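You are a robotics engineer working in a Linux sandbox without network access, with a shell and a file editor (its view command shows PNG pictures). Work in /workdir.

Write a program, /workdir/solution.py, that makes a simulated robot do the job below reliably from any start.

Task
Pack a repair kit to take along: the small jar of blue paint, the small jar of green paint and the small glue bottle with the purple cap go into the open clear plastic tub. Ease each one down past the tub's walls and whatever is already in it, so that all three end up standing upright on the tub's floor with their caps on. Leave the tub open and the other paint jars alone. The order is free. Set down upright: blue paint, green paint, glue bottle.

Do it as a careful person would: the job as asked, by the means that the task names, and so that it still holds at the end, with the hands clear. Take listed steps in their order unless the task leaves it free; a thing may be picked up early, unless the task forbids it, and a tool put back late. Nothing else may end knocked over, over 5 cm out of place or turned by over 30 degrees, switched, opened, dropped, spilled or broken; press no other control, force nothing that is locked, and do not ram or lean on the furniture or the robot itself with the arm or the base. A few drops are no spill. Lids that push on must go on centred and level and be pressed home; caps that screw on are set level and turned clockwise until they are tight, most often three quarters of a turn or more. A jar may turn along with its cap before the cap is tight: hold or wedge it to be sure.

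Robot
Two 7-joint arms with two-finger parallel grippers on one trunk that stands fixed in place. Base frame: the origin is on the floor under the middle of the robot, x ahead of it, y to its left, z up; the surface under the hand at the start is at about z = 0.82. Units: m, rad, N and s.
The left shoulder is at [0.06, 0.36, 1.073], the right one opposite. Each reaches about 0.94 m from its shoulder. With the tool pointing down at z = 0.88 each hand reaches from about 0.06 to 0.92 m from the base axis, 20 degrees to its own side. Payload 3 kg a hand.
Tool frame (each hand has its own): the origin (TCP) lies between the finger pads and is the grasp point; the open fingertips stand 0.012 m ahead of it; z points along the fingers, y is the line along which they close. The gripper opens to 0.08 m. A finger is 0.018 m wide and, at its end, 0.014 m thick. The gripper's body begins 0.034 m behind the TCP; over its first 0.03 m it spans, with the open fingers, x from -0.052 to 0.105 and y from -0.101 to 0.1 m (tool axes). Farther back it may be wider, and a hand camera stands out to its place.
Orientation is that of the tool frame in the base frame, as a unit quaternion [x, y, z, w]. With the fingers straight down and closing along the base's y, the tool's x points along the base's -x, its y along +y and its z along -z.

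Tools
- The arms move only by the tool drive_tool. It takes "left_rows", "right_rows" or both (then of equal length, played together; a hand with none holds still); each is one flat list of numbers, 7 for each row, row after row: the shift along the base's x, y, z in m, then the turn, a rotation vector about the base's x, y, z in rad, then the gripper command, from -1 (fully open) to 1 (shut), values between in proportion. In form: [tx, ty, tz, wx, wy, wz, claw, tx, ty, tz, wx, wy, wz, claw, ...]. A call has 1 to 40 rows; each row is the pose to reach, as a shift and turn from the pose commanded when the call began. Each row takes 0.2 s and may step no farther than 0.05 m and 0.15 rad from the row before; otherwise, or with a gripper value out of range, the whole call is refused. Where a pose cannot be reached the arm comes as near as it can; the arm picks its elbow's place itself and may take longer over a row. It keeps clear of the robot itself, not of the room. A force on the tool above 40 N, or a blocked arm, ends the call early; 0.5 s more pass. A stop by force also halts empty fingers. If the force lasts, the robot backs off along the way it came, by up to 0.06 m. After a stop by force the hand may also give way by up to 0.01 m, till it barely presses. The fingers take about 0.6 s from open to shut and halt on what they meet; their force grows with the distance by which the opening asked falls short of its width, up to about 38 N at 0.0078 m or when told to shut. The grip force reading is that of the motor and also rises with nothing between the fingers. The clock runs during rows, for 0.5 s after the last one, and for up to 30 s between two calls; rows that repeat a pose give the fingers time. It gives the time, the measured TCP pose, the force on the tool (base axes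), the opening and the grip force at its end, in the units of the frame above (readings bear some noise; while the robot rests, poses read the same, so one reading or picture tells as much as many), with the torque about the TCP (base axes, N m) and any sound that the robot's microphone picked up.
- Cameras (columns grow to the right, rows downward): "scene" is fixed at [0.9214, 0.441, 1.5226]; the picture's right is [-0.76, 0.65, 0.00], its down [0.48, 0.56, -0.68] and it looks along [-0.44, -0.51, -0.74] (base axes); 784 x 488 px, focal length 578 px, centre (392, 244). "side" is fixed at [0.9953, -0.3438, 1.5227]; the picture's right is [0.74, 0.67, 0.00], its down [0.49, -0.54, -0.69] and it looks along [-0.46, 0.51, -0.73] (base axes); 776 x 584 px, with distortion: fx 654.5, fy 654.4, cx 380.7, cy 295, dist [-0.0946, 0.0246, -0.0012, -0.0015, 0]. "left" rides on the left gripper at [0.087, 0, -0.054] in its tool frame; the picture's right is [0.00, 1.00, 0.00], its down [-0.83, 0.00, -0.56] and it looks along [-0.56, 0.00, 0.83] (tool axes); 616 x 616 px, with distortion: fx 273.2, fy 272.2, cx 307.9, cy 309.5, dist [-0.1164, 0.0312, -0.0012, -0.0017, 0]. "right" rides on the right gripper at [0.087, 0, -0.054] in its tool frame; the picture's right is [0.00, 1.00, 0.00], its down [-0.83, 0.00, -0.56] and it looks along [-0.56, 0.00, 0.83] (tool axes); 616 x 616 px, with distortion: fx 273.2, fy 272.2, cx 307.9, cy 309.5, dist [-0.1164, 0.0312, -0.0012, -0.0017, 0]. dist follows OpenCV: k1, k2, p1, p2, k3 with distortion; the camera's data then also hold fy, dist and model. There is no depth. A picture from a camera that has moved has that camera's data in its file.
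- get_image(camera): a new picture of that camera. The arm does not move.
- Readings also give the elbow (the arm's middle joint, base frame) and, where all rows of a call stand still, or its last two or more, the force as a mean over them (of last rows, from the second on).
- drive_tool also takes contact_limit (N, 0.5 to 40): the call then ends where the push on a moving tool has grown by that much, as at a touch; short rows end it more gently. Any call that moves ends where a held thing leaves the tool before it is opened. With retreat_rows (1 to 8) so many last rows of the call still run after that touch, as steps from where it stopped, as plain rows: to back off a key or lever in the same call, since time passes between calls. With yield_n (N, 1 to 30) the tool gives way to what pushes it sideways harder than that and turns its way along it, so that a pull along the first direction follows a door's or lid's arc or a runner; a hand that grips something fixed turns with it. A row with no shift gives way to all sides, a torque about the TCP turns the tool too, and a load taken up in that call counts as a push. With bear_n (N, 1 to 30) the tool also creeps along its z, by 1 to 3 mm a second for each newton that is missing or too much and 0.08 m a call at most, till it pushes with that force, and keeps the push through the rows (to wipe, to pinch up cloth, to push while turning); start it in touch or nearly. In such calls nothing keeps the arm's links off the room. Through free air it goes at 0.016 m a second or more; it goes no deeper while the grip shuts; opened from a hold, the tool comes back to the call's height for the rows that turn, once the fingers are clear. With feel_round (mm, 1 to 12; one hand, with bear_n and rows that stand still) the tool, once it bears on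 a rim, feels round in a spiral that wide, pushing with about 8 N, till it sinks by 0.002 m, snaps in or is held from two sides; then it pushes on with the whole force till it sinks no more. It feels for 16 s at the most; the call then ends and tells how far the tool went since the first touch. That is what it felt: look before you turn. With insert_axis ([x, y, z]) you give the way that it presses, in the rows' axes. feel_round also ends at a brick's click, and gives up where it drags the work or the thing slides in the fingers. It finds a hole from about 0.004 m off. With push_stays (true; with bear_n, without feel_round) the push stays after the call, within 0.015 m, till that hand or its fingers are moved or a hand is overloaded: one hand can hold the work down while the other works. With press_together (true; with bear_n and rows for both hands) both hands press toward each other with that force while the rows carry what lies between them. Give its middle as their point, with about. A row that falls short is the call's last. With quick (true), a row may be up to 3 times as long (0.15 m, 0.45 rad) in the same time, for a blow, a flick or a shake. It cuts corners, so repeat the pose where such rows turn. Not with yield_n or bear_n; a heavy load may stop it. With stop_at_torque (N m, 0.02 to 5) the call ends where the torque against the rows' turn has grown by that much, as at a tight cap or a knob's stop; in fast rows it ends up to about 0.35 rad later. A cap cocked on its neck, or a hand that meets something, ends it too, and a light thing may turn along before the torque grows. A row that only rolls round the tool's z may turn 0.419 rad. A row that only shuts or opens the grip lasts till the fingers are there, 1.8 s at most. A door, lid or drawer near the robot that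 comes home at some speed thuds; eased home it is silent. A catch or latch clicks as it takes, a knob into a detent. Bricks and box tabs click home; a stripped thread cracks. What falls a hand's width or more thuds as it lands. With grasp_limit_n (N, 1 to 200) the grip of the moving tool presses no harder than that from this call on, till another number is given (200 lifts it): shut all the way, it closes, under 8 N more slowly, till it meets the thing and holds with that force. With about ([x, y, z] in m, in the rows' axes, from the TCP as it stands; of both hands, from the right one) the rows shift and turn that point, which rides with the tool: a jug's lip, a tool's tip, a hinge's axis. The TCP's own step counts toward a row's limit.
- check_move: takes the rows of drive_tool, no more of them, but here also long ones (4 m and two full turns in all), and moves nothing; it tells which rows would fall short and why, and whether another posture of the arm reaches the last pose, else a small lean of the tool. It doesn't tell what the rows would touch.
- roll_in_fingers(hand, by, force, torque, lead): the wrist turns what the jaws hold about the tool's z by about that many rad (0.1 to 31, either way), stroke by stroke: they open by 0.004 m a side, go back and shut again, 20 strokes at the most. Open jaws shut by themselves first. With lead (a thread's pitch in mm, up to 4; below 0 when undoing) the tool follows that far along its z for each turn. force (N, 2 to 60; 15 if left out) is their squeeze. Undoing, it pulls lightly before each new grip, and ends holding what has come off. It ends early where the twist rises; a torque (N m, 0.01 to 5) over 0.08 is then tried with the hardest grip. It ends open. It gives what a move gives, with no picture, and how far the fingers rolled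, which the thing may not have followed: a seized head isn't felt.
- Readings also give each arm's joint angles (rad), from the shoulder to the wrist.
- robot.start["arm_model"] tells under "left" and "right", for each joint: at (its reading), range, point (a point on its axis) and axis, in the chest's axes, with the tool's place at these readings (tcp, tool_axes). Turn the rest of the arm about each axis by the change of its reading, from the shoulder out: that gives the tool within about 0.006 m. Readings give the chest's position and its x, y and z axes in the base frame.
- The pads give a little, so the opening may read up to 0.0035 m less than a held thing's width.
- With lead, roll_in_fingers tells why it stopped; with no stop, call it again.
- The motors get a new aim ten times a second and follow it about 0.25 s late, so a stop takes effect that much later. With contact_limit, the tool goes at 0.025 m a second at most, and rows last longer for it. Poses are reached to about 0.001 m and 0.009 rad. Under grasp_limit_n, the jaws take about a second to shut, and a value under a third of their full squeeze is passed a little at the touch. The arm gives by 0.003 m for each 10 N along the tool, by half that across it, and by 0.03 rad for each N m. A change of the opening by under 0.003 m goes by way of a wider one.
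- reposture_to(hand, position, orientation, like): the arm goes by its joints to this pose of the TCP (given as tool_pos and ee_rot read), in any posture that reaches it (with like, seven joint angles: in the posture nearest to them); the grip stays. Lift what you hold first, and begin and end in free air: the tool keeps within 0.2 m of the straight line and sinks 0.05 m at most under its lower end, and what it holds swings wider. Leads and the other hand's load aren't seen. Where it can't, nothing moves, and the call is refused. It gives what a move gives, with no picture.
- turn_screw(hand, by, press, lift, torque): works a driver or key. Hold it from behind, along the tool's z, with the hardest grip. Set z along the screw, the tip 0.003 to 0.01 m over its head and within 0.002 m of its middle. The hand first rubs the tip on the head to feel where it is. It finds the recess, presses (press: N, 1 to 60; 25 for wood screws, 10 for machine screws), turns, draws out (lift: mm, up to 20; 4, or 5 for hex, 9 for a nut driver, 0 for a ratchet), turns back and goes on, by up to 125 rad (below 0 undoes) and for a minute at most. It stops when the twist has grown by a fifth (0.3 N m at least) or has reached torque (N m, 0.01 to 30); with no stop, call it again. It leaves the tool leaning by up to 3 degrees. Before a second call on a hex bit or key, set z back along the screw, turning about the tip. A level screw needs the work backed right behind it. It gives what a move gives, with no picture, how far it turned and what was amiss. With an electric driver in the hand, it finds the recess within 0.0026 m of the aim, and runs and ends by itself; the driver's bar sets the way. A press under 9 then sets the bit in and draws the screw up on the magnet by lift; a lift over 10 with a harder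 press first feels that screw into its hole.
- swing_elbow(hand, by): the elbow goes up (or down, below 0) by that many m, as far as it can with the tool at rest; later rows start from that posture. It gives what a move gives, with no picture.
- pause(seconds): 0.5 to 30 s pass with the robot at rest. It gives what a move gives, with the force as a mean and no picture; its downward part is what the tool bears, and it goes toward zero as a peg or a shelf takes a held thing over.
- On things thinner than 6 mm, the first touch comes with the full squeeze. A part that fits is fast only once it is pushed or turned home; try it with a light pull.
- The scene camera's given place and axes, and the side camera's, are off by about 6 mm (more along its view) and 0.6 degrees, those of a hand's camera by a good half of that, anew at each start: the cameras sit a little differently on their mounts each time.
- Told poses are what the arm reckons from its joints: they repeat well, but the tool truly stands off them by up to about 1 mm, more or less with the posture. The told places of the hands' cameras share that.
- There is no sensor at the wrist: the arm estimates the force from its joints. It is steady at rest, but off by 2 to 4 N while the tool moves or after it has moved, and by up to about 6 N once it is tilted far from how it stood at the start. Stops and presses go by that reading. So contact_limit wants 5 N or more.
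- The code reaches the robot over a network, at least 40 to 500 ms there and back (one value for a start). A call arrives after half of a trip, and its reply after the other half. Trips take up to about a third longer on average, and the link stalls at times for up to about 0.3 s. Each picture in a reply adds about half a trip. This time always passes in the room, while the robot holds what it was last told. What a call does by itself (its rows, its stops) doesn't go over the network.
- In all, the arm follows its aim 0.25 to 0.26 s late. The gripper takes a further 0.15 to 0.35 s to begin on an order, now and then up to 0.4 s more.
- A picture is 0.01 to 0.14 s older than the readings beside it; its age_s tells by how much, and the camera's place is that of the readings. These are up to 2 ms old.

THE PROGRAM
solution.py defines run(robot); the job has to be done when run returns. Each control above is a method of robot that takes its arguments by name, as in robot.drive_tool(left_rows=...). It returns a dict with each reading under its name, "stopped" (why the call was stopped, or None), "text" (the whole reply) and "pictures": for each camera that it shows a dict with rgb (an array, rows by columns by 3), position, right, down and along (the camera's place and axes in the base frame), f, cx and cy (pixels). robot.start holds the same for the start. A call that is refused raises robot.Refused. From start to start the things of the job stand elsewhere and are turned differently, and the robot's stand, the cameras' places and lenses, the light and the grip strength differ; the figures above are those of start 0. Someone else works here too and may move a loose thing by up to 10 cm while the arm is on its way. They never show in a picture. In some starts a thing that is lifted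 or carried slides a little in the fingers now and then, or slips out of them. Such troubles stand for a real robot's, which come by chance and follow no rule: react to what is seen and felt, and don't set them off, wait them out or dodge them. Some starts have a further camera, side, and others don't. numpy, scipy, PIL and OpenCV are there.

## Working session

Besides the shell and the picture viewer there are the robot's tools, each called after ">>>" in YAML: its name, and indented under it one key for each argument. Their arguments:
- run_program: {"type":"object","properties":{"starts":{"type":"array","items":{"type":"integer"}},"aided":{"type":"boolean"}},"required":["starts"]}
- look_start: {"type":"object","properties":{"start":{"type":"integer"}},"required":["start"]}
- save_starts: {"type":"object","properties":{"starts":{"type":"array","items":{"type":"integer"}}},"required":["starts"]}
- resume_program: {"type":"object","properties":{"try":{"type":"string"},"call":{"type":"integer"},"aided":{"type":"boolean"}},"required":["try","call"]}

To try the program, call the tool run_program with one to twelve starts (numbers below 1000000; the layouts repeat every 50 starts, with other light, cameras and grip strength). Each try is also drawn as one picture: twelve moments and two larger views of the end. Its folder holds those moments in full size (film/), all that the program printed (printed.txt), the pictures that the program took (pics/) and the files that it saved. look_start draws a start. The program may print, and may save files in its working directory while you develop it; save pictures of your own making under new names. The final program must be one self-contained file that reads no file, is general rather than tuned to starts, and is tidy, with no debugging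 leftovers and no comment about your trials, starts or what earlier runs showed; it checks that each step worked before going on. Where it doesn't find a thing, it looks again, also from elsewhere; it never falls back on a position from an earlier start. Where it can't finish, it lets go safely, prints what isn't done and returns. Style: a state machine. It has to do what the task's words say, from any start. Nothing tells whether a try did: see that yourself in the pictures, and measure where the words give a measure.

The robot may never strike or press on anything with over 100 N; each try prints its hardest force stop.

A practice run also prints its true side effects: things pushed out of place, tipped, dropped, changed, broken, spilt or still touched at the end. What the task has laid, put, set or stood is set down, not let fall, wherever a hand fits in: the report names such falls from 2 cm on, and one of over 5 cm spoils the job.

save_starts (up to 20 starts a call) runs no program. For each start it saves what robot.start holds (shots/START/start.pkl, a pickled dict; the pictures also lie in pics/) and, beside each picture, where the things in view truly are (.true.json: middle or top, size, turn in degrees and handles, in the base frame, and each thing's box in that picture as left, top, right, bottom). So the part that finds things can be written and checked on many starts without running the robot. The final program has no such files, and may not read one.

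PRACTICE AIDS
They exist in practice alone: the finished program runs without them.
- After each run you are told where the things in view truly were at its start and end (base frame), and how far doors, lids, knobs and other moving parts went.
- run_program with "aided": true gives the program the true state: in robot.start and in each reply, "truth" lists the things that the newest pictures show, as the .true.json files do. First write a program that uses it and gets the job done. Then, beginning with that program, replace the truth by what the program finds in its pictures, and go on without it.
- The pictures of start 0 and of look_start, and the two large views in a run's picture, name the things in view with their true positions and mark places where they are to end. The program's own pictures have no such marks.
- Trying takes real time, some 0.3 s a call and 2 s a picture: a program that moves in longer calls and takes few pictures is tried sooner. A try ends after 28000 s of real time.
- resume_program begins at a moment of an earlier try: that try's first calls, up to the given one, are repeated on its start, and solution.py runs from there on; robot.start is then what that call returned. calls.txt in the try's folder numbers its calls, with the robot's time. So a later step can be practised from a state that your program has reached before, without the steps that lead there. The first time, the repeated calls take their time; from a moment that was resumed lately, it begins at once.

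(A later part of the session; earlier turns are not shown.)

```bash
cd /workdir && ls && wc -l src/*.py && cat mk.sh && cat src/f_job.py
```

```text
E.pkl
aided.py
cal004.pkl
data.py
dev.py
drop.py
drop4.py
dropdata.py
exp1.py
exp2.py
exp3.py
exp4.py
exp5.py
fallen.pkl
harness.py
lg.sh
lg2.sh
lib.py
mk.sh
mont.py
move.py
move2.py
odd.sh
old
pics
runs
scenes.pkl
shots
solution.py
src
start0
summ.py
summ.sh
t2.py
t_109.py
t_109b.py
t_116.py
t_116b.py
t_129.py
t_64.py
t_64b.py
t_77.py
t_bend.py
t_cal.py
t_cand.py
t_clear.py
t_col.py
t_conf.py
t_f2.py
t_fallen.py
t_find.py
t_hang.py
t_in.py
t_joint.py
t_land.py
t_miss.py
t_moved.py
t_nom.py
t_ov.py
t_plan.py
t_plan2.py
t_rep.py
t_scene.py
t_stock.py
t_tip.py
t_tip2.py
t_tone.py
t_track.py
t_tubmoved.py
t_view.py
t_view2.py
t_x.py
tipexp.py
tone.pkl
v
v.png
  142 src/a_head.py
  194 src/b_camera.py
  336 src/c_sight.py
  510 src/d_plan.py
  125 src/e_body.py
  469 src/f_job.py
 1776 total
#!/bin/sh
cd /workdir; cat src/[a-f]_*.py $@ > solution.py; python3 -c "import solution"


# ---------------------------------------------------------------- the job

# Poses of the left hand (x, y, z, yaw and lean in degrees) for pictures of the bench; the right hand mirrors them.
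CALIBRATION_POSES = ((0.62, 0.20, 1.08, 0, 0), (0.70, 0.20, 1.02, -60, 0), (0.74, 0.20, 0.98, 0, -15),
                     (0.70, 0.22, 1.03, 60, 0), (0.64, 0.20, 0.97, 10, 0))
SEARCH_POSES = (((0.70, 0.30, 1.06, 0, 0), (0.73, 0.17, 1.05, -35, 0)),
                ((0.66, 0.40, 1.12, 20, 0), (0.72, 0.16, 1.10, -70, 0), (0.60, 0.18, 1.04, 0, 0)),
                ((0.74, 0.36, 1.02, -20, 0), (0.78, 0.22, 1.03, 0, 10), (0.66, 0.16, 1.00, -50, 0)))
LOOK_ROUND_SPOTS = ((-0.05, -0.03), (-0.05, 0.03), (0.05, 0.03), (0.05, -0.03))
SURE_SURVEYS = 3
MOST_SURVEYS = 4
MOST_SEARCHES = 30
MOST_TRANSFERS = 40
MOST_UNPACKINGS = 4
MOST_TUB_MOVES = 10
MOST_SHAKES = 6
CLEAR_RIM = 0.5
ROCKING = 0.15
WALL_GAPS = (0.002, 0.011)      # what the fingers read with the tub's wall between them


class State(Enum):
    CALIBRATE = auto()
    SEARCH = auto()
    LOOK_ROUND = auto()
    INSPECT = auto()
    PLAN = auto()
    APPROACH = auto()
    GRASP = auto()
    CARRY = auto()
    AIM = auto()
    FOLLOW_TUB = auto()
    LOWER = auto()
    PUT_ASIDE = auto()
    RELEASE = auto()
    WITHDRAW = auto()
    SHAKE_OFF = auto()
    BACK_OFF = auto()
    TAKE_TUB = auto()
    MOVE_TUB = auto()
    SET_TUB_DOWN = auto()
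    LEAVE_TUB = auto()
    FINISH = auto()
    END = auto()


class Packer:
    """The state machine: each state is a method that does one step, checks it and names the next state."""

    def __init__(self, robot):
        self.body = Body(robot)
        self.scene = None
        self.transfer = None
        self.tub_move = None
        self.home = None            # where the tub stood before a hand first moved it
        self.holding = False
        self.set_down = set()       # names of the things that a hand has set down in the tub
        self.failed = []            # grasps that came to nothing
        self.surveys = 0            # since a thing was last picked up
        self.searches = self.transfers = self.setbacks = self.unpackings = self.tub_moves = 0

    def run(self):
        state = State.CALIBRATE
        while state is not State.END:
            state = self.step(state)

    def step(self, state):
        try:
            return getattr(self, state.name.lower())()
        except self.body.robot.Refused as refusal:
            print(f"The robot refused a call: {refusal}")
            if self.holding and state is not State.PUT_ASIDE:
                return State.PUT_ASIDE
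            return State.END if state is State.FINISH else State.FINISH

    # ---- knowing the scene

    def survey(self, poses):
        views = {hand: [] for hand in HANDS}
        self.body.asked_gap = {hand: OPEN for hand in HANDS}
        for x, y, z, yaw, lean in poses:
            spots = {hand: Pose(np.array([x, y * side, z]), np.radians(yaw * side), np.radians(lean))
                     for hand, side in SIDE.items()}
            self.body.move_hands({hand: self.body.way_to(hand, spot) for hand, spot in spots.items()})
            for hand in HANDS:
                views[hand].append(self.body.look(hand))
        return views

    def take_stock(self, views):
        """Find the tub and the things anew."""
        self.surveys += 1
        tub = find_tub(views)
        if tub is None:
            return State.SEARCH if self.surveys < MOST_SURVEYS else State.FINISH
        expected = self.scene.with_tub_at(tub).things if self.scene else ()
        fits = [refit(views, thing, expected)[0] for thing in expected if thing.name in KIT]
        sure = [fit for fit in fits if fit]
        bench = BenchMap(views, tub, self.scene and self.scene.bench)
        self.scene = Scene(tub, (*sure, *find_things(views, tub, bench, sure)), bench)
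        bench.account_for(self.scene.things)
        self.set_down &= {thing.name for thing in self.scene.things if self.stands_in_tub(thing)}
        return State.LOOK_ROUND if self.scene.missing else State.INSPECT

    @property
    def sure(self):
        """Whether the scene has been surveyed so often that one picture doesn't overrule it."""
        return self.surveys >= SURE_SURVEYS

    def confirm(self, view, around, needed=None):
        """Fit the things around a place to a new picture; False if one has gone, or another has come."""
        def shown(thing, pixels, radius):
            return pixels > 60 and view.faces(thing.middle) and np.linalg.norm((thing.middle - around)[:2]) < radius

        tub, things = self.scene.tub, []
        for thing in self.scene.things:
            fit, pixels = refit([view], thing, self.scene.things)
            things.append(fit if thing is needed or shown(thing, pixels, 0.14) else thing)
        if None in things:
            return False
        for thing in find_things([view], tub, self.scene.bench, things):
            cap, _, pixels = evidence([view], thing, things)
            if cap > 0.65 and shown(thing, pixels, 0.08):
                return False
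        self.scene = replace(self.scene, things=tuple(things))
        return True

    def tub_moved(self, view):
        """Whether the picture shows that the tub has left its place, or that it has come from there into view."""
        tub = self.scene.tub
        here, pixels = rim_evidence([view], settle_tub([view], tub, (1, 0.4)))
        found = find_tub([view], tub.surroundings)
        if found is not None and found.offset_from(tub) > 0.015:
            if rim_evidence([view], found)[0] > max(here + 0.1, CLEAR_RIM):
                return True
        return pixels > 250 and here < 0.2

    def stands_in_tub(self, thing):
        return thing.upright and self.scene.tub.holds(thing)

    def free_eye(self, target):
        """The hand that is to look down on the target, with its fingers opening and the other hand out of the way."""
        costs = {hand: viewpoint(self.body.reach[hand], target, 0.19, self.body.pose(hand).yaw, 0.0)[0] for hand in HANDS}
        hand = self.hand if self.transfer and np.isfinite(costs[self.hand]) else min(costs, key=costs.get)
        self.body.park(*(other for other in HANDS if other != hand))
        self.body.asked_gap[hand] = OPEN
        return hand

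    def look_down(self, hand, target, distance, turn=0.0):
        here = self.body.pose(hand)
        _, pose = viewpoint(self.body.reach[hand], target, distance, here.yaw + turn, here.lean)
        self.body.move(hand, *self.body.way_to(hand, pose), speed=0.15)
        return self.look(hand)

    def look(self, hand):
        view = self.body.look(hand)
        return view.without([self.held_thing()], self.transfer.slack) if self.holding else view

    # ---- the thing in the hand

    @property
    def hand(self):
        return self.transfer.grasp.hand

    def held_thing(self):
        pose, grasp = self.body.pose(self.hand), self.transfer.grasp
        return Thing(self.transfer.thing.name, pose.position + pose.axes @ grasp.foot, pose.axes @ grasp.axis)

    def still_held(self):
        self.holding = self.body.gap(self.hand) > 2 * self.transfer.thing.shape.cap_radius - 0.006
        return self.holding

    def carry_height(self, transfer, start):
        """The TCP's height at which the thing clears everything on its way, even if it slides in the fingers."""
        grasp, place = transfer.grasp, transfer.place
        hang = max(grasp.pose.position[2] - transfer.thing.foot[2], place.position[2] - transfer.goal.foot[2], 0.02)
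        if not transfer.thing.upright:
            hang = max(hang + 0.015, 0.04)
        return self.scene.top_along(start.position, place.position) + hang + transfer.slack + 0.01

    def hover(self, transfer):
        thing, pose = transfer.thing, transfer.grasp.pose
        top = thing.at(thing.shape.height)[2] + (0.0 if thing.upright else thing.shape.radius)
        return pose.at_height(max(top + 0.035, pose.position[2] + 0.04))

    def ready_for(self, hand, poses):
        """Take the other hand out of the way; True if the arm can follow the poses from here, or else from its rest."""
        for resting_hands in ([other for other in HANDS if other != hand or self.body.awkward(other)], HANDS):
            self.body.park(*resting_hands)
            if self.body.can_follow(hand, [*self.body.way_to(hand, poses[0]), *poses[1:]]):
                return True
        return False

    def take_on(self, options):
        """Make the first of the transfers that the arm can do the present one."""
        for transfer in options:
            pick, place = transfer.grasp.pose, transfer.place
            z = self.carry_height(transfer, pick)
            if any(transfer.grasp.resembles(grasp) for grasp in self.failed):
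                continue
            if self.ready_for(transfer.grasp.hand, [pick, pick.at_height(z), place.at_height(z), place]):
                self.transfer, self.setbacks = transfer, 0
                return True
        return False

    def take_on_tub(self, options):
        """Make the first of the tub's moves that the arm can do the present one."""
        for move in options if self.tub_moves < MOST_TUB_MOVES else ():
            if self.ready_for(move.hand, [move.pick, *move.route[:-2], move.place]):
                self.tub_move, self.transfer, self.home = move, None, self.home or self.scene.tub
                self.tub_moves += 1
                return True
        return False

    def retarget(self, goals):
        """Choose among the goals a new one for the thing in the hand; False if none can be reached."""
        thing, grasp = self.transfer.thing, self.transfer.grasp
        options = [option for goal in goals for option in transfers(self.body.reach, self.scene, thing, [grasp], goal)]
        for option in sorted(options, key=lambda option: option.cost)[:6]:
            z = self.carry_height(option, self.body.pose(self.hand))
            if self.body.can_follow(self.hand, [option.place.at_height(z), option.place]):
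                self.transfer = option
                return True
        return False

    # ---- states

    def calibrate(self):
        views = self.survey(CALIBRATION_POSES)
        for hand in HANDS:
            self.body.mount[hand] = calibrate_mount(views[hand])[0]
        return self.take_stock(views["left"] + views["right"])

    def search(self):
        self.searches += 1
        if self.searches > MOST_SEARCHES:
            return State.FINISH
        views = self.survey(SEARCH_POSES[self.surveys % len(SEARCH_POSES)])
        self.transfer = None
        return self.take_stock(views["left"] + views["right"])

    def look_round(self):
        """Look closely into and round the tub for what is missing; search on from elsewhere if it isn't there."""
        tub = self.scene.tub
        hand = self.free_eye(tub.middle)
        views = [self.look_down(hand, tub.to_base(corner, RIM_Z), 0.19) for corner in LOOK_ROUND_SPOTS]
        for name in reversed(self.scene.missing):
            thing = find_fallen(views, name, tub, self.scene.things)
            if thing is not None:
                self.scene = self.scene.plus(thing if name == GLUE else name_jars(views, [thing], self.scene.missing)[0])
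        self.scene.bench.account_for(self.scene.things)
        return State.SEARCH if self.scene.missing and self.surveys < MOST_SURVEYS else State.INSPECT

    def inspect(self):
        """Look down into the tub: where exactly it stands, and whether all in it stands where it should."""
        target = self.scene.tub.middle
        view = self.look_down(self.free_eye(target), target, 0.19)
        tub = settle_tub([view], self.scene.tub)
        if rim_evidence([view], tub)[0] > CLEAR_RIM and tub.offset_from(self.scene.tub) < 0.01:
            self.scene = replace(self.scene, tub=tub)
            if self.confirm(view, target):
                return State.PLAN
        return State.PLAN if self.sure else State.SEARCH

    def plan(self):
        """What has fallen into the tub comes first: pick it up, else clear its neighbours away, else tip it out."""
        self.transfers += 1
        if self.transfers > MOST_TRANSFERS:
            return State.FINISH
        reaches, scene, home = self.body.reach, self.scene, self.home or self.scene.tub
        inside = [thing for thing in scene.things if scene.tub.holds(thing) and (scene.missing or thing.name in KIT)]
        fallen = [thing for thing in inside if thing.name not in self.set_down]
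        todo = [thing for thing in map(scene.named, KIT) if thing and thing not in inside]
        if fallen and self.take_on(next_transfers(reaches, scene, fallen, todo)):
            return State.APPROACH
        if fallen and self.unpackings < MOST_UNPACKINGS:
            if self.take_on(unpacking_transfers(reaches, scene, [thing for thing in inside if thing not in fallen])):
                self.unpackings += 1
                return State.APPROACH
        if fallen and self.take_on_tub(tippings(reaches, scene, home)):
            return State.TAKE_TUB
        strayed = scene.tub.strays_from(home)
        if strayed and all(thing.upright for thing in todo) and self.take_on_tub(slidings(reaches, scene, home)):
            return State.TAKE_TUB
        if self.take_on(next_transfers(reaches, scene, todo, [])):
            return State.APPROACH
        if self.failed and (todo or fallen):
            self.failed.clear()
            return State.SEARCH
        if self.take_on_tub(clearings(reaches, scene, todo)):
            return State.TAKE_TUB
        return State.SEARCH if scene.missing and self.surveys < MOST_SURVEYS else State.FINISH

    def approach(self):
        """Come over the thing and make sure that it, and all around it, is still there."""
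        transfer, thing = self.transfer, self.transfer.thing
        if not self.body.move(self.hand, *self.body.way_to(self.hand, self.hover(transfer)), gap=transfer.grasp.opening):
            return State.BACK_OFF
        index = self.scene.things.index(thing)
        if not (self.confirm(self.look(self.hand), thing.middle, thing) or self.sure):
            return State.BACK_OFF
        seen, grasp = self.scene.things[index], transfer.grasp
        turn = 0.0 if thing.upright else wrapped(seen.heading - thing.heading)
        pose = replace(grasp.pose, yaw=grasp.pose.yaw + turn)
        grasp = replace(grasp, pose=replace(pose, position=seen.foot - pose.axes @ grasp.foot))
        self.transfer = replace(transfer, thing=seen, grasp=grasp)
        return State.GRASP

    def grasp(self):
        grasp = self.transfer.grasp
        if not self.body.move(self.hand, self.hover(self.transfer), grasp.pose, speed=0.05, contact_limit=8):
            return State.BACK_OFF
        gap = self.body.grip(self.hand, *np.arange(grasp.opening - 0.005, grasp.width - 0.008, -0.005), SHUT)
        if not -0.004 < gap - grasp.width < 0.003:
            self.body.grip(self.hand, grasp.opening)
            return State.BACK_OFF
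        self.holding, self.surveys = True, 0
        self.scene = self.scene.without(self.transfer.thing)
        self.set_down.discard(self.transfer.thing.name)
        return State.CARRY

    def carry(self):
        here, place = self.body.pose(self.hand), self.transfer.place
        z = self.carry_height(self.transfer, here)
        for pose, speed in ((here.at_height(max(z, here.position[2])), 0.08), (place.at_height(z), 0.15)):
            arrived = self.body.move(self.hand, pose, speed=speed)
            if not self.still_held():
                return State.BACK_OFF
            if not arrived:
                return State.PUT_ASIDE
        return State.AIM

    def aim(self):
        """A last look from over the goal, for things that have been moved meanwhile."""
        view = self.look(self.hand)
        if self.scene.tub.holds(self.transfer.goal) and self.tub_moved(view):
            return State.FOLLOW_TUB
        return State.LOWER

    def follow_tub(self):
        """Find the tub and what is in it again, with the thing in the hand."""
        self.setbacks += 1
        if self.setbacks > 3:
            return State.PUT_ASIDE
        old = self.scene.tub
        views = [self.look_down(self.hand, old.middle, 0.28, turn) for turn in (0.5, -0.5)]
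        tub = find_tub(views)
        if tub is not None:
            views.append(self.look_down(self.hand, tub.middle, 0.19))
            tub = settle_tub(views[-1:], tub)
        if not self.still_held():
            return State.BACK_OFF
        if tub is None:
            return State.PUT_ASIDE
        self.scene = self.scene.with_tub_at(tub)
        goals = [Thing(self.transfer.thing.name, tub.to_base(slot, FLOOR_Z), UP) for slot in SLOTS]
        return State.CARRY if self.confirm(views[-1], goals[1].foot) and self.retarget(goals) else State.PUT_ASIDE

    def lower(self):
        """Ease the thing down until it stands: at the planned height, or higher if it has slid in the fingers."""
        hand, place, above = self.hand, self.transfer.place, self.body.pose(self.hand)
        free = self.body.move(hand, place.moved((self.transfer.slack + 0.004) * UP), speed=0.05, contact_limit=8)
        for _ in range(5 if free else 0):
            before = self.body.pose(hand).position[2]
            self.body.move(hand, place.moved(-0.003 * UP), speed=0.012, contact_limit=6)
            z = self.body.pose(hand).position[2]
            if not self.still_held():
                break
            if z < place.position[2] + 0.002 or before - z < 0.0015:
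                if z < place.position[2] + self.transfer.slack:
                    return State.RELEASE
                break
        if not self.still_held():
            return State.BACK_OFF
        self.body.move(hand, above, speed=0.06)
        return State.FOLLOW_TUB if self.scene.tub.holds(self.transfer.goal) else State.PUT_ASIDE

    def put_aside(self):
        """Stand the thing in the hand on a free part of the bench, or else put it back."""
        self.setbacks += 1
        self.failed.append(self.transfer.grasp)
        thing, missed, here = self.transfer.thing, self.transfer.goal, self.body.pose(self.hand)
        goals = [Thing(thing.name, spot, UP) for spot in free_spots(self.scene, here.position, 12)
                 if np.linalg.norm(spot - missed.foot) > 0.05]
        if (self.setbacks < 6 and self.retarget(goals)) or (self.setbacks < 7 and self.retarget([thing])):
            return State.CARRY
        self.body.move(self.hand, here.at_height(BENCH_Z + 0.02), speed=0.02, contact_limit=6)
        return State.RELEASE

    def release(self):
        self.body.grip(self.hand, self.transfer.release_gap)
        self.holding, self.setbacks = False, 0
        return State.WITHDRAW

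    def withdraw(self):
        """Lift the open hand off the thing, and see that the thing stays behind and stands as it should."""
        hand, goal, low = self.hand, self.transfer.goal, self.body.pose(self.hand)
        before = self.look(hand)
        self.body.move(hand, low.moved(0.015 * UP), speed=0.05)
        if came_along(before, self.look(hand), goal) and self.setbacks < MOST_SHAKES:
            self.body.move(hand, low, speed=0.05, contact_limit=8)
            return State.SHAKE_OFF
        self.body.move(hand, low.moved(0.04 * UP), speed=0.08)
        self.scene = self.scene.plus(goal)
        if self.scene.tub.holds(goal):
            self.set_down.add(goal.name)
            return State.INSPECT
        self.body.asked_gap[hand] = OPEN
        return State.PLAN if self.confirm(self.look_down(hand, goal.middle, 0.2), goal.middle, goal) else State.SEARCH

    def shake_off(self):
        """Free a thing that clings to a pad: press it on its support, harder each time; rock and twist the open hand."""
        self.setbacks += 1
        low = self.body.pose(self.hand)
        pressed, most = low.moved(-(0.004 + 0.002 * self.setbacks) * UP), max(abs(low.lean), ROCKING)
        rocked = [replace(pressed, lean=np.clip(low.lean + turn, -most, most)) for turn in (ROCKING, -ROCKING)]
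        twisted = [replace(pressed, yaw=low.yaw + turn) for turn in (ROCKING, -ROCKING)]
        for swings in (rocked, twisted):
            self.body.move(self.hand, pressed, *swings, pressed, low, speed=0.1)
        return State.WITHDRAW

    def back_off(self):
        """Take the empty hand straight up, and let whatever it has lost come to rest."""
        self.holding = False
        self.failed.append(self.transfer.grasp)
        here = self.body.pose(self.hand)
        self.body.move(self.hand, here.at_height(max(here.position[2], TRAVEL_Z)), speed=0.08)
        return State.SEARCH

    def take_tub(self):
        """Grip the tub by its wall."""
        hand, pick = self.tub_move.hand, self.tub_move.pick
        if (self.body.move(hand, *self.body.way_to(hand, pick.moved(0.06 * UP)), gap=TUB_OPENING)
                and self.body.move(hand, pick, speed=0.05, contact_limit=8)
                and WALL_GAPS[0] < self.body.grip(hand, 0.015, 0.01, 0.005, SHUT) < WALL_GAPS[1]):
            return State.MOVE_TUB
        return State.LEAVE_TUB

    def move_tub(self):
        """Take the tub along its route; if the arm can't follow that, straight to over its place."""
        hand, route = self.tub_move.hand, self.tub_move.route
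        if not self.body.move(hand, *route, speed=0.05) and self.body.gap(hand) > WALL_GAPS[0]:
            here = self.body.pose(hand)
            self.body.move(hand, here.at_height(max(here.position[2], route[-1].position[2])), route[-1], speed=0.05)
        return State.SET_TUB_DOWN if self.body.gap(hand) > WALL_GAPS[0] else State.LEAVE_TUB

    def set_tub_down(self):
        self.body.move(self.tub_move.hand, self.tub_move.place.moved(-0.001 * UP), speed=0.04, contact_limit=6)
        return State.LEAVE_TUB

    def leave_tub(self):
        """Let go and lift the hand off the tub; the search then shows how it stands."""
        hand = self.tub_move.hand
        self.body.grip(hand, TUB_OPENING)
        here = self.body.pose(hand)
        self.body.move(hand, here.at_height(max(here.position[2], TRAVEL_Z)), speed=0.06)
        self.surveys = 0
        return State.SEARCH

    def finish(self):
        self.body.park(*HANDS)
        undone = [name for name in KIT if name not in self.set_down]
        print("Not set down upright in the tub: " + ", ".join(undone) if undone else "All three stand in the tub.")
        return State.END


def run(robot):
    Packer(robot).run()
```

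```bash
cd /workdir && cat src/d_plan.py
```

```text
# ---------------------------------------------------------------- hand geometry and planning

PAD_AHEAD = 0.0035
PAD_HALF = 0.0085
UPPER_ARM, FOREARM, FOREARM_CRANK = 0.3266, 0.3928, 0.212
WRIST_REACH = 0.707
CLUTTER_HEIGHT = 0.02
DETOUR_COST = 15.0
YAWS = np.radians(np.arange(0, 360, 10))
LEANS = np.radians([0, 10, -10, 18, -18, 25, -25, 33, -33])
STEEP_LEANS = np.radians([-50, -45, -40, -30, -15, 0, 10, 20, 27, 33, 40])
SLOTS = [(-0.042, 0.0), (0.0, 0.0), (0.042, 0.0)]
SPARE_SLOTS = [(along, across) for along in np.linspace(-0.048, 0.048, 9) for across in (-0.004, 0.004)]


@dataclass(frozen=True, eq=False)
class Pose:
    """The TCP's place, the hand's turn about the vertical, and its lean about the closing line (camera side down)."""
    position: np.ndarray
    yaw: float
    lean: float

    @property
    def axes(self):
        return tool_axes(self.yaw, self.lean)

    def moved(self, shift):
        return replace(self, position=self.position + shift)

    def at_height(self, z):
        return self.moved((z - self.position[2]) * UP)


def tool_axes(yaw, lean):
    """Columns: the tool's x, y and z in the base frame. Takes arrays too."""
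    yaw, lean = np.broadcast_arrays(yaw, lean)
    ahead = np.stack([np.cos(yaw), np.sin(yaw), 0 * yaw], axis=-1)
    c, s = np.cos(lean)[..., None], np.sin(lean)[..., None]
    return np.stack([-c * ahead - s * UP, np.cross(UP, ahead), s * ahead - c * UP], axis=-1)


def finger_points(gap):
    """Points on the outside of the fingers, in the tool frame."""
    points = [(x, side * (gap / 2 + thick), 0.012) for x in (-0.009, 0, 0.009) for thick in (0, 0.007) for side in (-1, 1)]
    for z in (0.012, 0.004, -0.005, -0.008, -0.011, -0.014, -0.018, -0.023, -0.03):
        thick = np.interp(-z, [0.005, 0.023], [0.0145, 0.0264])
        points += [(x, side * (gap / 2 + thick), z) for x in (-0.0095, 0, 0.0095) for side in (-1, 1)]
    return np.array(points)


def extruded(section, ys):
    """Points in the tool frame, close together along a line through the given x and z, at each of the given y."""
    line = [point for a, b in itertools.pairwise(np.array(section))
            for point in np.linspace(a, b, int(np.linalg.norm(b - a) / 0.008) + 1, endpoint=False)]
    return np.array([(x, y, z) for x, z in (*line, section[-1]) for y in ys])


# The gripper's body, the box on one side of it, the camera on the other, and the two sides of the wrist.
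PALM_POINTS = np.concatenate([
    extruded([(0.033, -0.09), (0.025, -0.045), (0.019, -0.034), (-0.019, -0.034), (-0.025, -0.045), (-0.033, -0.09)],
             np.linspace(-0.102, 0.102, 15)),
    extruded([(-0.035, -0.045), (-0.053, -0.045), (-0.055, -0.09)], (-0.017, 0.0, 0.017)),
    extruded([(0.07, -0.056), (0.09, -0.047), (0.106, -0.062), (0.1, -0.08)], (-0.017, 0.0, 0.017)),
    *(extruded([(x, -0.105), (x, -0.165)], (-0.015, 0.015)) for x in (-0.048, 0.048))])


def in_base(points, tcp, axes):
    return tcp[..., None, :] + points @ np.swapaxes(axes, -1, -2)


def room_beside(points, thing):
    """How far each point is from the thing, when it comes down from above."""
    shape = thing.shape
    if thing.upright:
        offset = points - thing.foot
        level = np.linalg.norm(offset[..., :2], axis=-1)
        return np.minimum(corner_distance(level - shape.radius, offset[..., 2] - shape.shoulder),
                          corner_distance(level - shape.cap_radius, offset[..., 2] - shape.height))
    offsets = [points - thing.at(height) for height in np.linspace(0.004, shape.height - 0.004, 8)]
    return np.min([np.linalg.norm(np.maximum(offset, [-1, -1, 0]), axis=-1) for offset in offsets], axis=0) - shape.radius


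@dataclass(frozen=True, eq=False)
class Scene:
    """What is known to stand on the bench."""
    tub: Tub
    things: tuple
    bench: BenchMap

    def without(self, thing):
        return replace(self, things=tuple(other for other in self.things if other is not thing))

    def plus(self, thing):
        return replace(self, things=(*self.things, thing))

    def with_tub_at(self, tub):
        """The scene after the tub has been moved, with all that is in it."""
        tub = replace(tub, yaw=self.tub.yaw + wrapped(2 * (tub.yaw - self.tub.yaw)) / 2)
        turn = Rotation.from_rotvec((tub.yaw - self.tub.yaw) * UP)
        things = [Thing(thing.name, tub.to_base(self.tub.to_local(thing.foot), thing.foot[2]), turn.apply(thing.axis))
                  if self.tub.holds(thing) and tub.offset_from(self.tub) > 0.006 else thing for thing in self.things]
        return replace(self, tub=tub, things=tuple(things))

    def without_tub(self):
        return Scene(Tub(np.zeros(2), 0.0), tuple(thing for thing in self.things if not self.tub.holds(thing)), self.bench)

    def named(self, name):
        return next((thing for thing in self.things if thing.name == name), None)

    @property
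    def missing(self):
        return [name for name in KIT if self.named(name) is None]

    def room_at(self, points, inside=True, outside=True):
        """How far each point is from the tub's walls, the things and the clutter, when it comes down from above.

        The space on a side of the walls that isn't allowed counts as wall too.
        """
        z = points[..., 2]
        inward = -self.tub.outside(points, RIM_INNER) - WALL_TAPER * np.maximum(RIM_Z - z, 0) if inside else -1.0
        outward = self.tub.outside(points, RIM_OUTER) if outside else -1.0
        walls = corner_distance(np.maximum(inward, outward), z - RIM_Z)
        clutter = corner_distance(self.bench.look_up(self.bench.clear, points), z - BENCH_Z - CLUTTER_HEIGHT)
        bulk = self.bench.look_up(self.bench.bulk, points) - 0.01
        return np.min([walls, clutter, bulk, *(room_beside(points, thing) for thing in self.things)], axis=0)

    def room_for(self, thing):
        """The gap that the thing would keep to everything else."""
        ring = thing.shape.radius * direction(np.full(24, np.pi / 2), np.linspace(0, 2 * np.pi, 24, endpoint=False))
        outline = np.concatenate([thing.at(h) + ring for h in np.linspace(0, thing.shape.height, 4)])
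        outline[:, 2] = BENCH_Z + 0.02
        if self.tub.holds(thing):
            return min(self.room_at(outline).min(), 0.002 - self.tub.outside(outline, FLAT_FLOOR).max())
        return min(self.room_at(outline).min(), self.bench.look_up(self.bench.openness, outline).min())

    def top_along(self, start, end, radius=0.06):
        """The height of the tallest thing near the level line between two points."""
        line = np.linspace(start, end, 30)
        tops = [max(thing.at(thing.shape.height)[2], thing.foot[2] + thing.shape.radius) for thing in self.things
                if np.linalg.norm((line - thing.middle)[:, :2], axis=-1).min() < radius]
        if self.tub.outside(line, RIM_OUTER).min() < radius:
            tops.append(RIM_Z)
        return max([BENCH_Z + CLUTTER_HEIGHT, *tops])


class Reach:
    """What one arm can reach, from its shoulder's place and its links' lengths."""

    def __init__(self, hand, start):
        chest = np.array(start["chest axes"]).T
        self.shoulder = np.array(start["chest position"]) + chest @ np.array(start["arm_model"][hand]["point"][0])
        self.idle_turn = -SIDE[hand] * np.pi / 4

    def unwound(self, position, yaw):
        """The yaw, by whole turns brought within the wrist's travel."""
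        offset = position - self.shoulder
        middle = np.arctan2(offset[1], offset[0]) + self.idle_turn
        return middle + wrapped(yaw - middle)

    def wrist(self, position, axes):
        """The wrist's middle, and the hand's turn counted from the arm's own direction."""
        flange = position - 0.207 * axes[..., 2]
        x, y = (((flange - self.shoulder) * axes[..., k]).sum(axis=-1, keepdims=True) for k in (0, 1))
        return flange - 0.088 * (x * axes[..., 0] + y * axes[..., 1]) / np.hypot(x, y), np.arctan2(-y, -x)[..., 0]

    def bend(self, wrist, axes):
        """How far the tool points down from the forearm's line, with the elbow up."""
        offset = wrist - self.shoulder
        distance, level = np.linalg.norm(offset, axis=-1), np.linalg.norm(offset[..., :2], axis=-1)
        at_wrist = np.arccos(np.clip((FOREARM ** 2 + distance ** 2 - UPPER_ARM ** 2) / (2 * FOREARM * distance), -1, 1))
        ahead = (offset[..., :2] * axes[..., :2, 2]).sum(axis=-1) / level
        return np.arctan2(-axes[..., 2, 2], ahead) + np.arctan2(offset[..., 2], level) - at_wrist - FOREARM_CRANK

    def strain(self, position, axes):
        """A cost of the pose and of the way up from it: infinite out of reach, and growing near the limits."""
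        (low, turn), (high, _) = self.wrist(position, axes), self.wrist(position + 0.1 * UP, axes)
        stretch = np.maximum(*(np.linalg.norm(wrist - self.shoulder, axis=-1) for wrist in (low, high)))
        twist, bend = wrapped(turn - self.idle_turn), self.bend(low, axes)
        cost = ((np.maximum(stretch - 0.68, 0) / 0.02) ** 2 + 0.25 * (twist + self.idle_turn) ** 2
                + (np.minimum(bend, 0) / 0.15) ** 2)
        possible = (stretch < WRIST_REACH) & (np.abs(twist) < np.radians(138)) & (bend > -0.45)
        return np.where(possible & (low[..., 2] > BENCH_Z + 0.12), cost, np.inf)


def wrapped(angle):
    return (angle + np.pi) % (2 * np.pi) - np.pi


def tightness(room, least, ample):
    return np.where(room < least, np.inf, 4 * (np.maximum(ample - room, 0) / (ample - least)) ** 2)


def crowding(scene, thing, tcp, axes, gap):
    """A cost of hand poses about the thing for the room that they leave; infinite where the hand doesn't fit."""
    fingers, palm = in_base(finger_points(gap), tcp, axes), in_base(PALM_POINTS, tcp, axes)
    inside = scene.tub.holds(thing)
    room = np.minimum(scene.room_at(fingers, inside, not inside).min(axis=-1), scene.room_at(palm, inside=False).min(axis=-1))
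    fits = ((fingers[..., 2].min(axis=-1) > (FLOOR_Z if inside else BENCH_Z) + 0.002)
            & (palm[..., 2].min(axis=-1) > BENCH_Z + 0.006) & (room_beside(palm, thing).min(axis=-1) > 0.002))
    return np.where(fits, tightness(room, 0.002, 0.007 if inside else 0.015), np.inf)


@dataclass(frozen=True, eq=False)
class Grasp:
    """One way to hold a thing."""
    cost: float
    hand: str
    pose: Pose
    height: float       # of the pads' middle along the thing
    width: float        # of the thing between the pads
    opening: float      # of the fingers on their way round it
    foot: np.ndarray    # of the thing, in the tool frame
    axis: np.ndarray    # of the thing, in the tool frame

    def resembles(self, other):
        return (self.hand == other.hand and np.linalg.norm(self.pose.position - other.pose.position) < 0.005
                and np.abs(self.pose.axes - other.pose.axes).max() < 0.1)

    def turns_for(self, goal, free_yaws):
        """The hand's yaws and leans that give the thing the goal's direction."""
        x, y, z = self.axis
        if abs(y) > 0.5:
            return [] if goal.upright else [(np.array([goal.heading - y * np.pi / 2]), lean) for lean in LEANS[:3]]
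        upright_lean = np.arctan2(-x, -z)
        if goal.upright:
            return [(free_yaws, upright_lean)]
        backward = upright_lean < 0
        return [(np.array([goal.heading + np.pi * backward]), upright_lean + goal.tilt * (1 if backward else -1))]


def holds_on(thing):
    """Where the pads can go: height along the thing, its width there, rise over its axis, cost and the hand's yaws."""
    shape = thing.shape
    cap, body = (shape.grip_at, 2 * shape.cap_radius), (0.022, 2 * shape.radius)
    if thing.upright:
        return [(*cap, 0.0, 0.0, None)]
    holds = [(*cap, 0.002, 0.0, 0), (*cap, 0.006, 3.0, 0), (*body, 0.002, 2.0, 0), (*body, 0.006, 4.0, 0)]
    holds += [(height, 2 * shape.radius, 0.026 - shape.radius, 9.0, 0) for height in (0.012, shape.shoulder - 0.01)]
    if shape is JAR and thing.tilt > 1.4:
        holds += [(shape.height / 2, shape.height, rise, 5.0 + 300 * rise, np.pi / 2) for rise in (0.003, 0.01, 0.014)]
    return [(*hold, np.array([thing.heading + turn + flip])) for *hold, turn in holds for flip in (0, np.pi)]


def grasp_options(reaches, scene, thing):
    """The ways in which a hand can take the thing; `scene` holds everything else."""
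    leans, options = LEANS if thing.upright else STEEP_LEANS, []
    for (height, width, rise, penalty, yaws), spare in itertools.product(holds_on(thing), (0.02, 0.006)):
        yaws = YAWS + scene.tub.yaw if yaws is None else yaws
        axes = tool_axes(yaws[None, :], leans[:, None])
        tcp = thing.at(height) + rise * UP - PAD_AHEAD * axes[..., 2]
        room_cost = crowding(scene, thing, tcp, axes, width + spare) + penalty + (1.5 if spare < 0.01 else 0.0)
        for hand, reach in reaches.items():
            cost = room_cost + reach.strain(tcp, axes)
            options += [Grasp(cost[i, j], hand, Pose(tcp[i, j], yaws[j], leans[i]), height, width, width + spare,
                              (thing.foot - tcp[i, j]) @ axes[i, j], thing.axis @ axes[i, j])
                        for i, j in enumerate(cost.argmin(axis=1)) if np.isfinite(cost[i, j])]
    best = {}
    for grasp in sorted(options, key=lambda option: option.cost):
        best.setdefault((grasp.hand, grasp.pose.lean, grasp.height, *np.round(grasp.axis, 1)), grasp)
    return list(best.values())


def later_grasps(shape):
    """The holds that a thing will allow once it has been stood up within reach."""
    return [Grasp(DETOUR_COST, hand, Pose(np.zeros(3), 0.0, lean), shape.grip_at, 2 * shape.cap_radius, 0.0,
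                  PAD_AHEAD * UP - shape.grip_at * UP @ tool_axes(0.0, lean), UP @ tool_axes(0.0, lean))
            for hand in HANDS for lean in LEANS]


@dataclass(frozen=True, eq=False)
class Transfer:
    """One pick and one place by one hand."""
    cost: float
    thing: Thing
    grasp: Grasp
    goal: Thing
    place: Pose

    @property
    def release_gap(self):
        return self.grasp.width + 0.005

    @property
    def slack(self):
        """How far the thing can slide down in the fingers and still be held."""
        return self.thing.shape.height - self.grasp.height + PAD_HALF


def transfers(reaches, scene, thing, grasps, goal):
    """For each grasp that allows it, the best way to set the thing down at the goal."""
    if scene.room_for(goal) < (0.003 if scene.tub.holds(goal) else 0.015):
        return []
    found = []
    for grasp in grasps:
        for yaws, lean in grasp.turns_for(goal, YAWS + scene.tub.yaw):
            if abs(lean) > np.radians(66) or (scene.tub.holds(goal) and not thing.upright):
                continue
            axes = tool_axes(yaws, lean)
            tcp = goal.foot - axes @ grasp.foot
            cost = reaches[grasp.hand].strain(tcp, axes)
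            if np.isfinite(cost).any():
                cost = cost + crowding(scene, goal, tcp, axes, grasp.width + 0.005)
                cost, k = cost + grasp.cost + 5 * (lean ** 2 + grasp.pose.lean ** 2), cost.argmin()
                if np.isfinite(cost[k]):
                    found.append(Transfer(cost[k], thing, grasp, goal, Pose(tcp[k], yaws[k], lean)))
    return found


def cheapest(options):
    return min((option.cost for option in options), default=np.inf)


def packing_transfers(reaches, scene, todo):
    """Ways to set the first thing into the tub, each with the cost of packing the rest after it added."""
    grasps = [grasp_options(reaches, scene.without(thing), thing) if thing.upright else [] for thing in todo]
    grasps[1:] = [own + later_grasps(thing.shape) for own, thing in zip(grasps[1:], todo[1:])]

    def ways(scene, k, slots, left_out):
        rest, found = scene.without(todo[k]), []
        for slot in slots:
            goal = Thing(todo[k].name, scene.tub.to_base(slot, FLOOR_Z), UP)
            options = transfers(reaches, rest, todo[k], grasps[k], goal)
            if options and k + 1 < len(todo):
                later = min(cheapest(ways(rest.plus(goal), k + 1, slots, left_out)), left_out)
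                options = [replace(option, cost=option.cost + later) for option in options]
            found += [option for option in options if np.isfinite(option.cost)]
        return found

    return (ways(scene, 0, SLOTS, np.inf) or (len(todo) < 3 and ways(scene, 0, SPARE_SLOTS, np.inf))
            or ways(scene, 0, SLOTS, 100.0))


def free_spots(scene, near, count):
    """Bare places on the bench, apart from each other: open ones near the given point and near the robot first."""
    cells = scene.bench.grid[::2, ::2].reshape(-1, 3)
    room = np.min([scene.bench.look_up(scene.bench.openness, cells), scene.room_at(cells + 0.02 * UP),
                   cells[:, 0] - scene.bench.front - 0.03], axis=0)
    cost = (np.linalg.norm((cells - near)[:, :2], axis=-1) + 0.5 * np.abs(cells[:, 1])
            + 3 * np.maximum(cells[:, 0] - 0.74, 0) + 5 * np.maximum(0.07 - room, 0))
    spots = []
    for k in np.argsort(cost):
        if len(spots) < count and room[k] > 0.04 and all(np.linalg.norm(cells[k] - spot) > 0.04 for spot in spots):
            spots.append(cells[k])
    return spots


def standing_transfers(reaches, scene, thing, grasps):
    """Ways to stand the thing on the bench where a hand can take it on from; `scene` holds everything else."""
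    found = []
    relay = thing.upright and not scene.tub.holds(thing)
    for spot in free_spots(scene, (thing.middle + scene.tub.middle) / 2 if relay else thing.middle, 10):
        goal = Thing(thing.name, spot, UP)
        options = transfers(reaches, scene, thing, grasps, goal)
        if options:
            onward = cheapest(packing_transfers(reaches, scene.plus(goal), [goal]))
            onward = 10 * np.linalg.norm(spot - thing.foot) + (onward if relay else min(onward, 2 * DETOUR_COST))
            found += [replace(option, cost=option.cost + onward) for option in options if np.isfinite(onward)]
    return found


def laying_transfers(reaches, scene, thing, grasps):
    """Ways to lay the thing on the bench so that it can be stood up from there; `scene` holds everything else."""
    found = []
    for spot, heading in itertools.product(free_spots(scene, thing.middle, 6), np.radians([90, 120, 240, 270])):
        axis = direction(np.pi / 2, heading)
        goal = Thing(thing.name, spot + thing.shape.radius * UP - thing.shape.height / 2 * axis, axis)
        options = transfers(reaches, scene, thing, grasps, goal)
        if options and np.linalg.norm(goal.foot - thing.foot) + np.linalg.norm(goal.at(0.06) - thing.at(0.06)) > 0.03:
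            stood = Thing(thing.name, spot, UP)
            onward = cheapest(transfers(reaches, scene, goal, grasp_options(reaches, scene, goal), stood))
            onward += 10 * np.linalg.norm(spot - thing.foot)
            found += [replace(option, cost=option.cost + onward) for option in options if np.isfinite(onward)]
    return found


def ranked(options, count=6):
    return sorted(options, key=lambda option: option.cost)[:count]


def next_transfers(reaches, scene, todo, later):
    """What can be done next toward packing the things to do, with room left for the later ones; the best first."""
    for thing in todo:
        rest = scene.without(thing)
        if thing.upright and thing.name in KIT:
            others = [other for other in (*todo, *later) if other is not thing and other.name in KIT]
            yield from ranked(packing_transfers(reaches, scene, [thing, *others]))
        grasps = grasp_options(reaches, rest, thing)
        yield from ranked(standing_transfers(reaches, rest, thing, grasps))
        if not thing.upright:
            yield from ranked(laying_transfers(reaches, rest, thing, grasps))


def unpacking_transfers(reaches, scene, packed):
    """Ways to stand one of the packed things back on the bench."""
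    for thing in packed:
        rest = scene.without(thing)
        yield from ranked(standing_transfers(reaches, rest, thing, grasp_options(reaches, rest, thing)))


def viewpoint(reach, target, distance, yaw, lean):
    """A pose, turned about as given, from which the hand's camera looks nearly straight down on the target."""
    yaws, leans = yaw + YAWS, np.radians([0, 8, 16, 24])
    axes = tool_axes(yaws[None, :], leans[:, None])
    tcp = target - axes @ (np.array([0.087, 0.0, -0.054]) + distance * np.array([-0.276, 0.0, 0.961]))
    cost = reach.strain(tcp, axes) + wrapped(YAWS) ** 2 + 10 * leans[:, None] ** 2 + 3 * (leans[:, None] - lean) ** 2
    i, j = np.unravel_index(cost.argmin(), cost.shape)
    return cost[i, j], Pose(tcp[i, j], yaws[j], leans[i])


# ---------------------------------------------------------------- moving the tub, to get at what has fallen

TUB_OPENING = 0.02
# Grips on a long wall: the place along it, and the hand's turn from the tub's own and its lean.
SLIDING_HOLDS = list(itertools.product((0.0, -0.037, 0.037), (0.0, np.pi), (0.0, 0.4, -0.4)))
TIPPING_HOLDS = [(along, np.pi * (along * lean > 0), lean) for along in (-0.037, 0.037) for lean in (-0.84, 0.84)]
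# The tub's tip in degrees, how far its lip is drawn back, and its height over the bench.
TIPPING_STAGES = ((72, 0.0, 0.006), (88, 0.0, 0.006), (100, 0.0, 0.006), (112, 0.0, 0.006), (112, 0.04, 0.008),
                  (112, 0.04, 0.05))


@dataclass(frozen=True, eq=False)
class TubMove:
    """How one hand takes the tub by its wall, brings it through some poses and sets it down."""
    cost: float
    hand: str
    pick: Pose
    route: tuple
    place: Pose


def tub_shell(tub):
    """Points round the tub's rim and round its foot."""
    rim, foot = (rim_outline(outline, [np.r_[tub.centre, tub.yaw]])[0] for outline in (RIM_OUTER, RIM_INNER))
    return np.r_[rim, foot + (BENCH_Z - RIM_Z) * UP]


def plain_tub_moves(reaches, scene, goal, holds):
    """The ways to bring the tub to the goal just clear of the bench, whatever is in its way."""
    scenes, hand_points = (scene, scene.with_tub_at(goal)), np.r_[finger_points(TUB_OPENING), PALM_POINTS]
    for (along, turn, lean), side in itertools.product(holds, (-1, 1)):
        ends = [Pose(at.tub.to_base([along, 0.041 * side], RIM_Z - 0.004), at.tub.yaw + turn, lean) for at in scenes]
        room = min(at.room_at(in_base(hand_points, pose.position, pose.axes)).min() for at, pose in zip(scenes, ends))
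        for hand, reach in reaches.items():
            cost = max(reach.strain(pose.position, pose.axes) for pose in ends) + tightness(room, 0.002, 0.004)
            if np.isfinite(cost):
                route = tuple(pose.moved(0.005 * UP) for pose in ends)
                yield TubMove(cost + lean ** 2 + 30 * abs(along), hand, ends[0], route, ends[1])


def slidings(reaches, scene, goal):
    """Ways to slide the tub to the goal without coming too near to anything, the best first."""
    rest, start, end = scene.without_tub(), tub_shell(scene.tub), tub_shell(scene.with_tub_at(goal).tub)
    room = rest.room_at(np.linspace(start, end, 8)).min(axis=-1)
    if room.min() < min(room[0], 0.005) - 0.002 or goal.centre[0] < min(scene.bench.front + 0.05, scene.tub.centre[0]) - 0.03:
        return []
    return ranked(plain_tub_moves(reaches, scene, goal, SLIDING_HOLDS))


def clearings(reaches, scene, things):
    """Ways to slide the tub away from a thing beside it that no hand can take, the best first."""
    near = [thing for thing in things if scene.tub.outside(thing.middle, RIM_OUTER) < 0.15]
    found = []
    for thing, distance, heading in itertools.product(near, (0.035, 0.08), np.radians(np.arange(0, 360, 30))):
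        goal = Tub(scene.tub.centre + distance * direction(np.pi / 2, heading)[:2], scene.tub.yaw)
        moves = slidings(reaches, scene, goal)
        if moves and goal.outside(thing.middle, RIM_OUTER) > scene.tub.outside(thing.middle, RIM_OUTER):
            onward = 100 * distance + cheapest(grasp_options(reaches, scene.without(thing).with_tub_at(goal), thing))
            found += [replace(move, cost=move.cost + onward) for move in moves[:2] if np.isfinite(onward)]
    return ranked(found)


def run_outs(scene, reach, count):
    """Places within reach for the tub's lip, with headings, beyond which the bench is free."""
    lips, found = scene.bench.grid[::6, ::6].reshape(-1, 3), []
    distance = np.linalg.norm(lips[:, :2] - scene.tub.centre, axis=-1)
    effort = 3 * distance + tightness(0.86 - np.linalg.norm((lips - reach.shoulder)[:, :2], axis=-1), 0.0, 0.15)
    for heading in np.radians(np.arange(80, 281, 20)):
        lane = lips[:, None] + np.linspace(0.02, 0.12, 5)[:, None] * direction(np.pi / 2, heading)
        room = np.min([scene.room_at(lane + 0.01 * UP), scene.bench.look_up(scene.bench.openness, lane) + 0.03,
                       lane[..., 0] - scene.bench.front - 0.02, 0.84 - lane[..., 0], 0.5 - np.abs(lane[..., 1])], axis=(0, 2))
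        cost = effort + tightness(room, 0.03, 0.1)
        found += [(cost[k], lips[k], heading) for k in np.argsort(cost)[:count] if np.isfinite(cost[k])]
    return found


def tippings(reaches, scene, goal):
    """Ways to let the tub's contents slide onto the bench and to set it down at the goal, the best first."""
    tub, rest, found = scene.tub, scene.without_tub(), []
    lanes = {hand: run_outs(scene.with_tub_at(goal), reach, 12) for hand, reach in reaches.items()}
    for move in plain_tub_moves(reaches, scene, goal, TIPPING_HOLDS):
        pick, place = move.pick, move.place
        lip = tub.to_base([-np.sign(tub.to_local(pick.position)[0]) * RIM_OUTER[0], 0.0], RIM_Z)
        shell, lip = ((points - pick.position) @ pick.axes for points in (tub_shell(tub), lip))
        for cost, spot, heading in lanes[move.hand]:
            lift = max(rest.top_along(end.middle, spot, 0.14) for end in (tub, goal)) + 0.018 - BENCH_Z
            route = [pick.moved(lift * UP)]
            for tip, back, height in ((55, 0.0, lift), *TIPPING_STAGES, (55, 0.0, max(lift, 0.07))):
                pose = Pose(spot, heading + np.pi * (pick.lean < 0), pick.lean - np.sign(pick.lean) * np.radians(tip))
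                pose = pose.moved(-pose.axes @ lip - back * direction(np.pi / 2, heading))
                pose = pose.at_height(BENCH_Z + height - (shell @ pose.axes.T)[:, 2].min())
                points = in_base(np.r_[PALM_POINTS, shell], pose.position, pose.axes)
                room = min(rest.room_at(points).min(), points[:len(PALM_POINTS), 2].min() - BENCH_Z - 0.03)
                cost = cost + (reaches[move.hand].strain(pose.position, pose.axes) + tightness(room, 0.005, 0.03)) / 4
                route.append(pose)
            if np.isfinite(cost):
                cost += move.cost + 30 * lift + 5 * max(pose.lean ** 2 for pose in route)
                found.append(replace(move, cost=cost, route=(*route, place.moved(max(lift, 0.07) * UP))))
    return ranked(found, 10)
```

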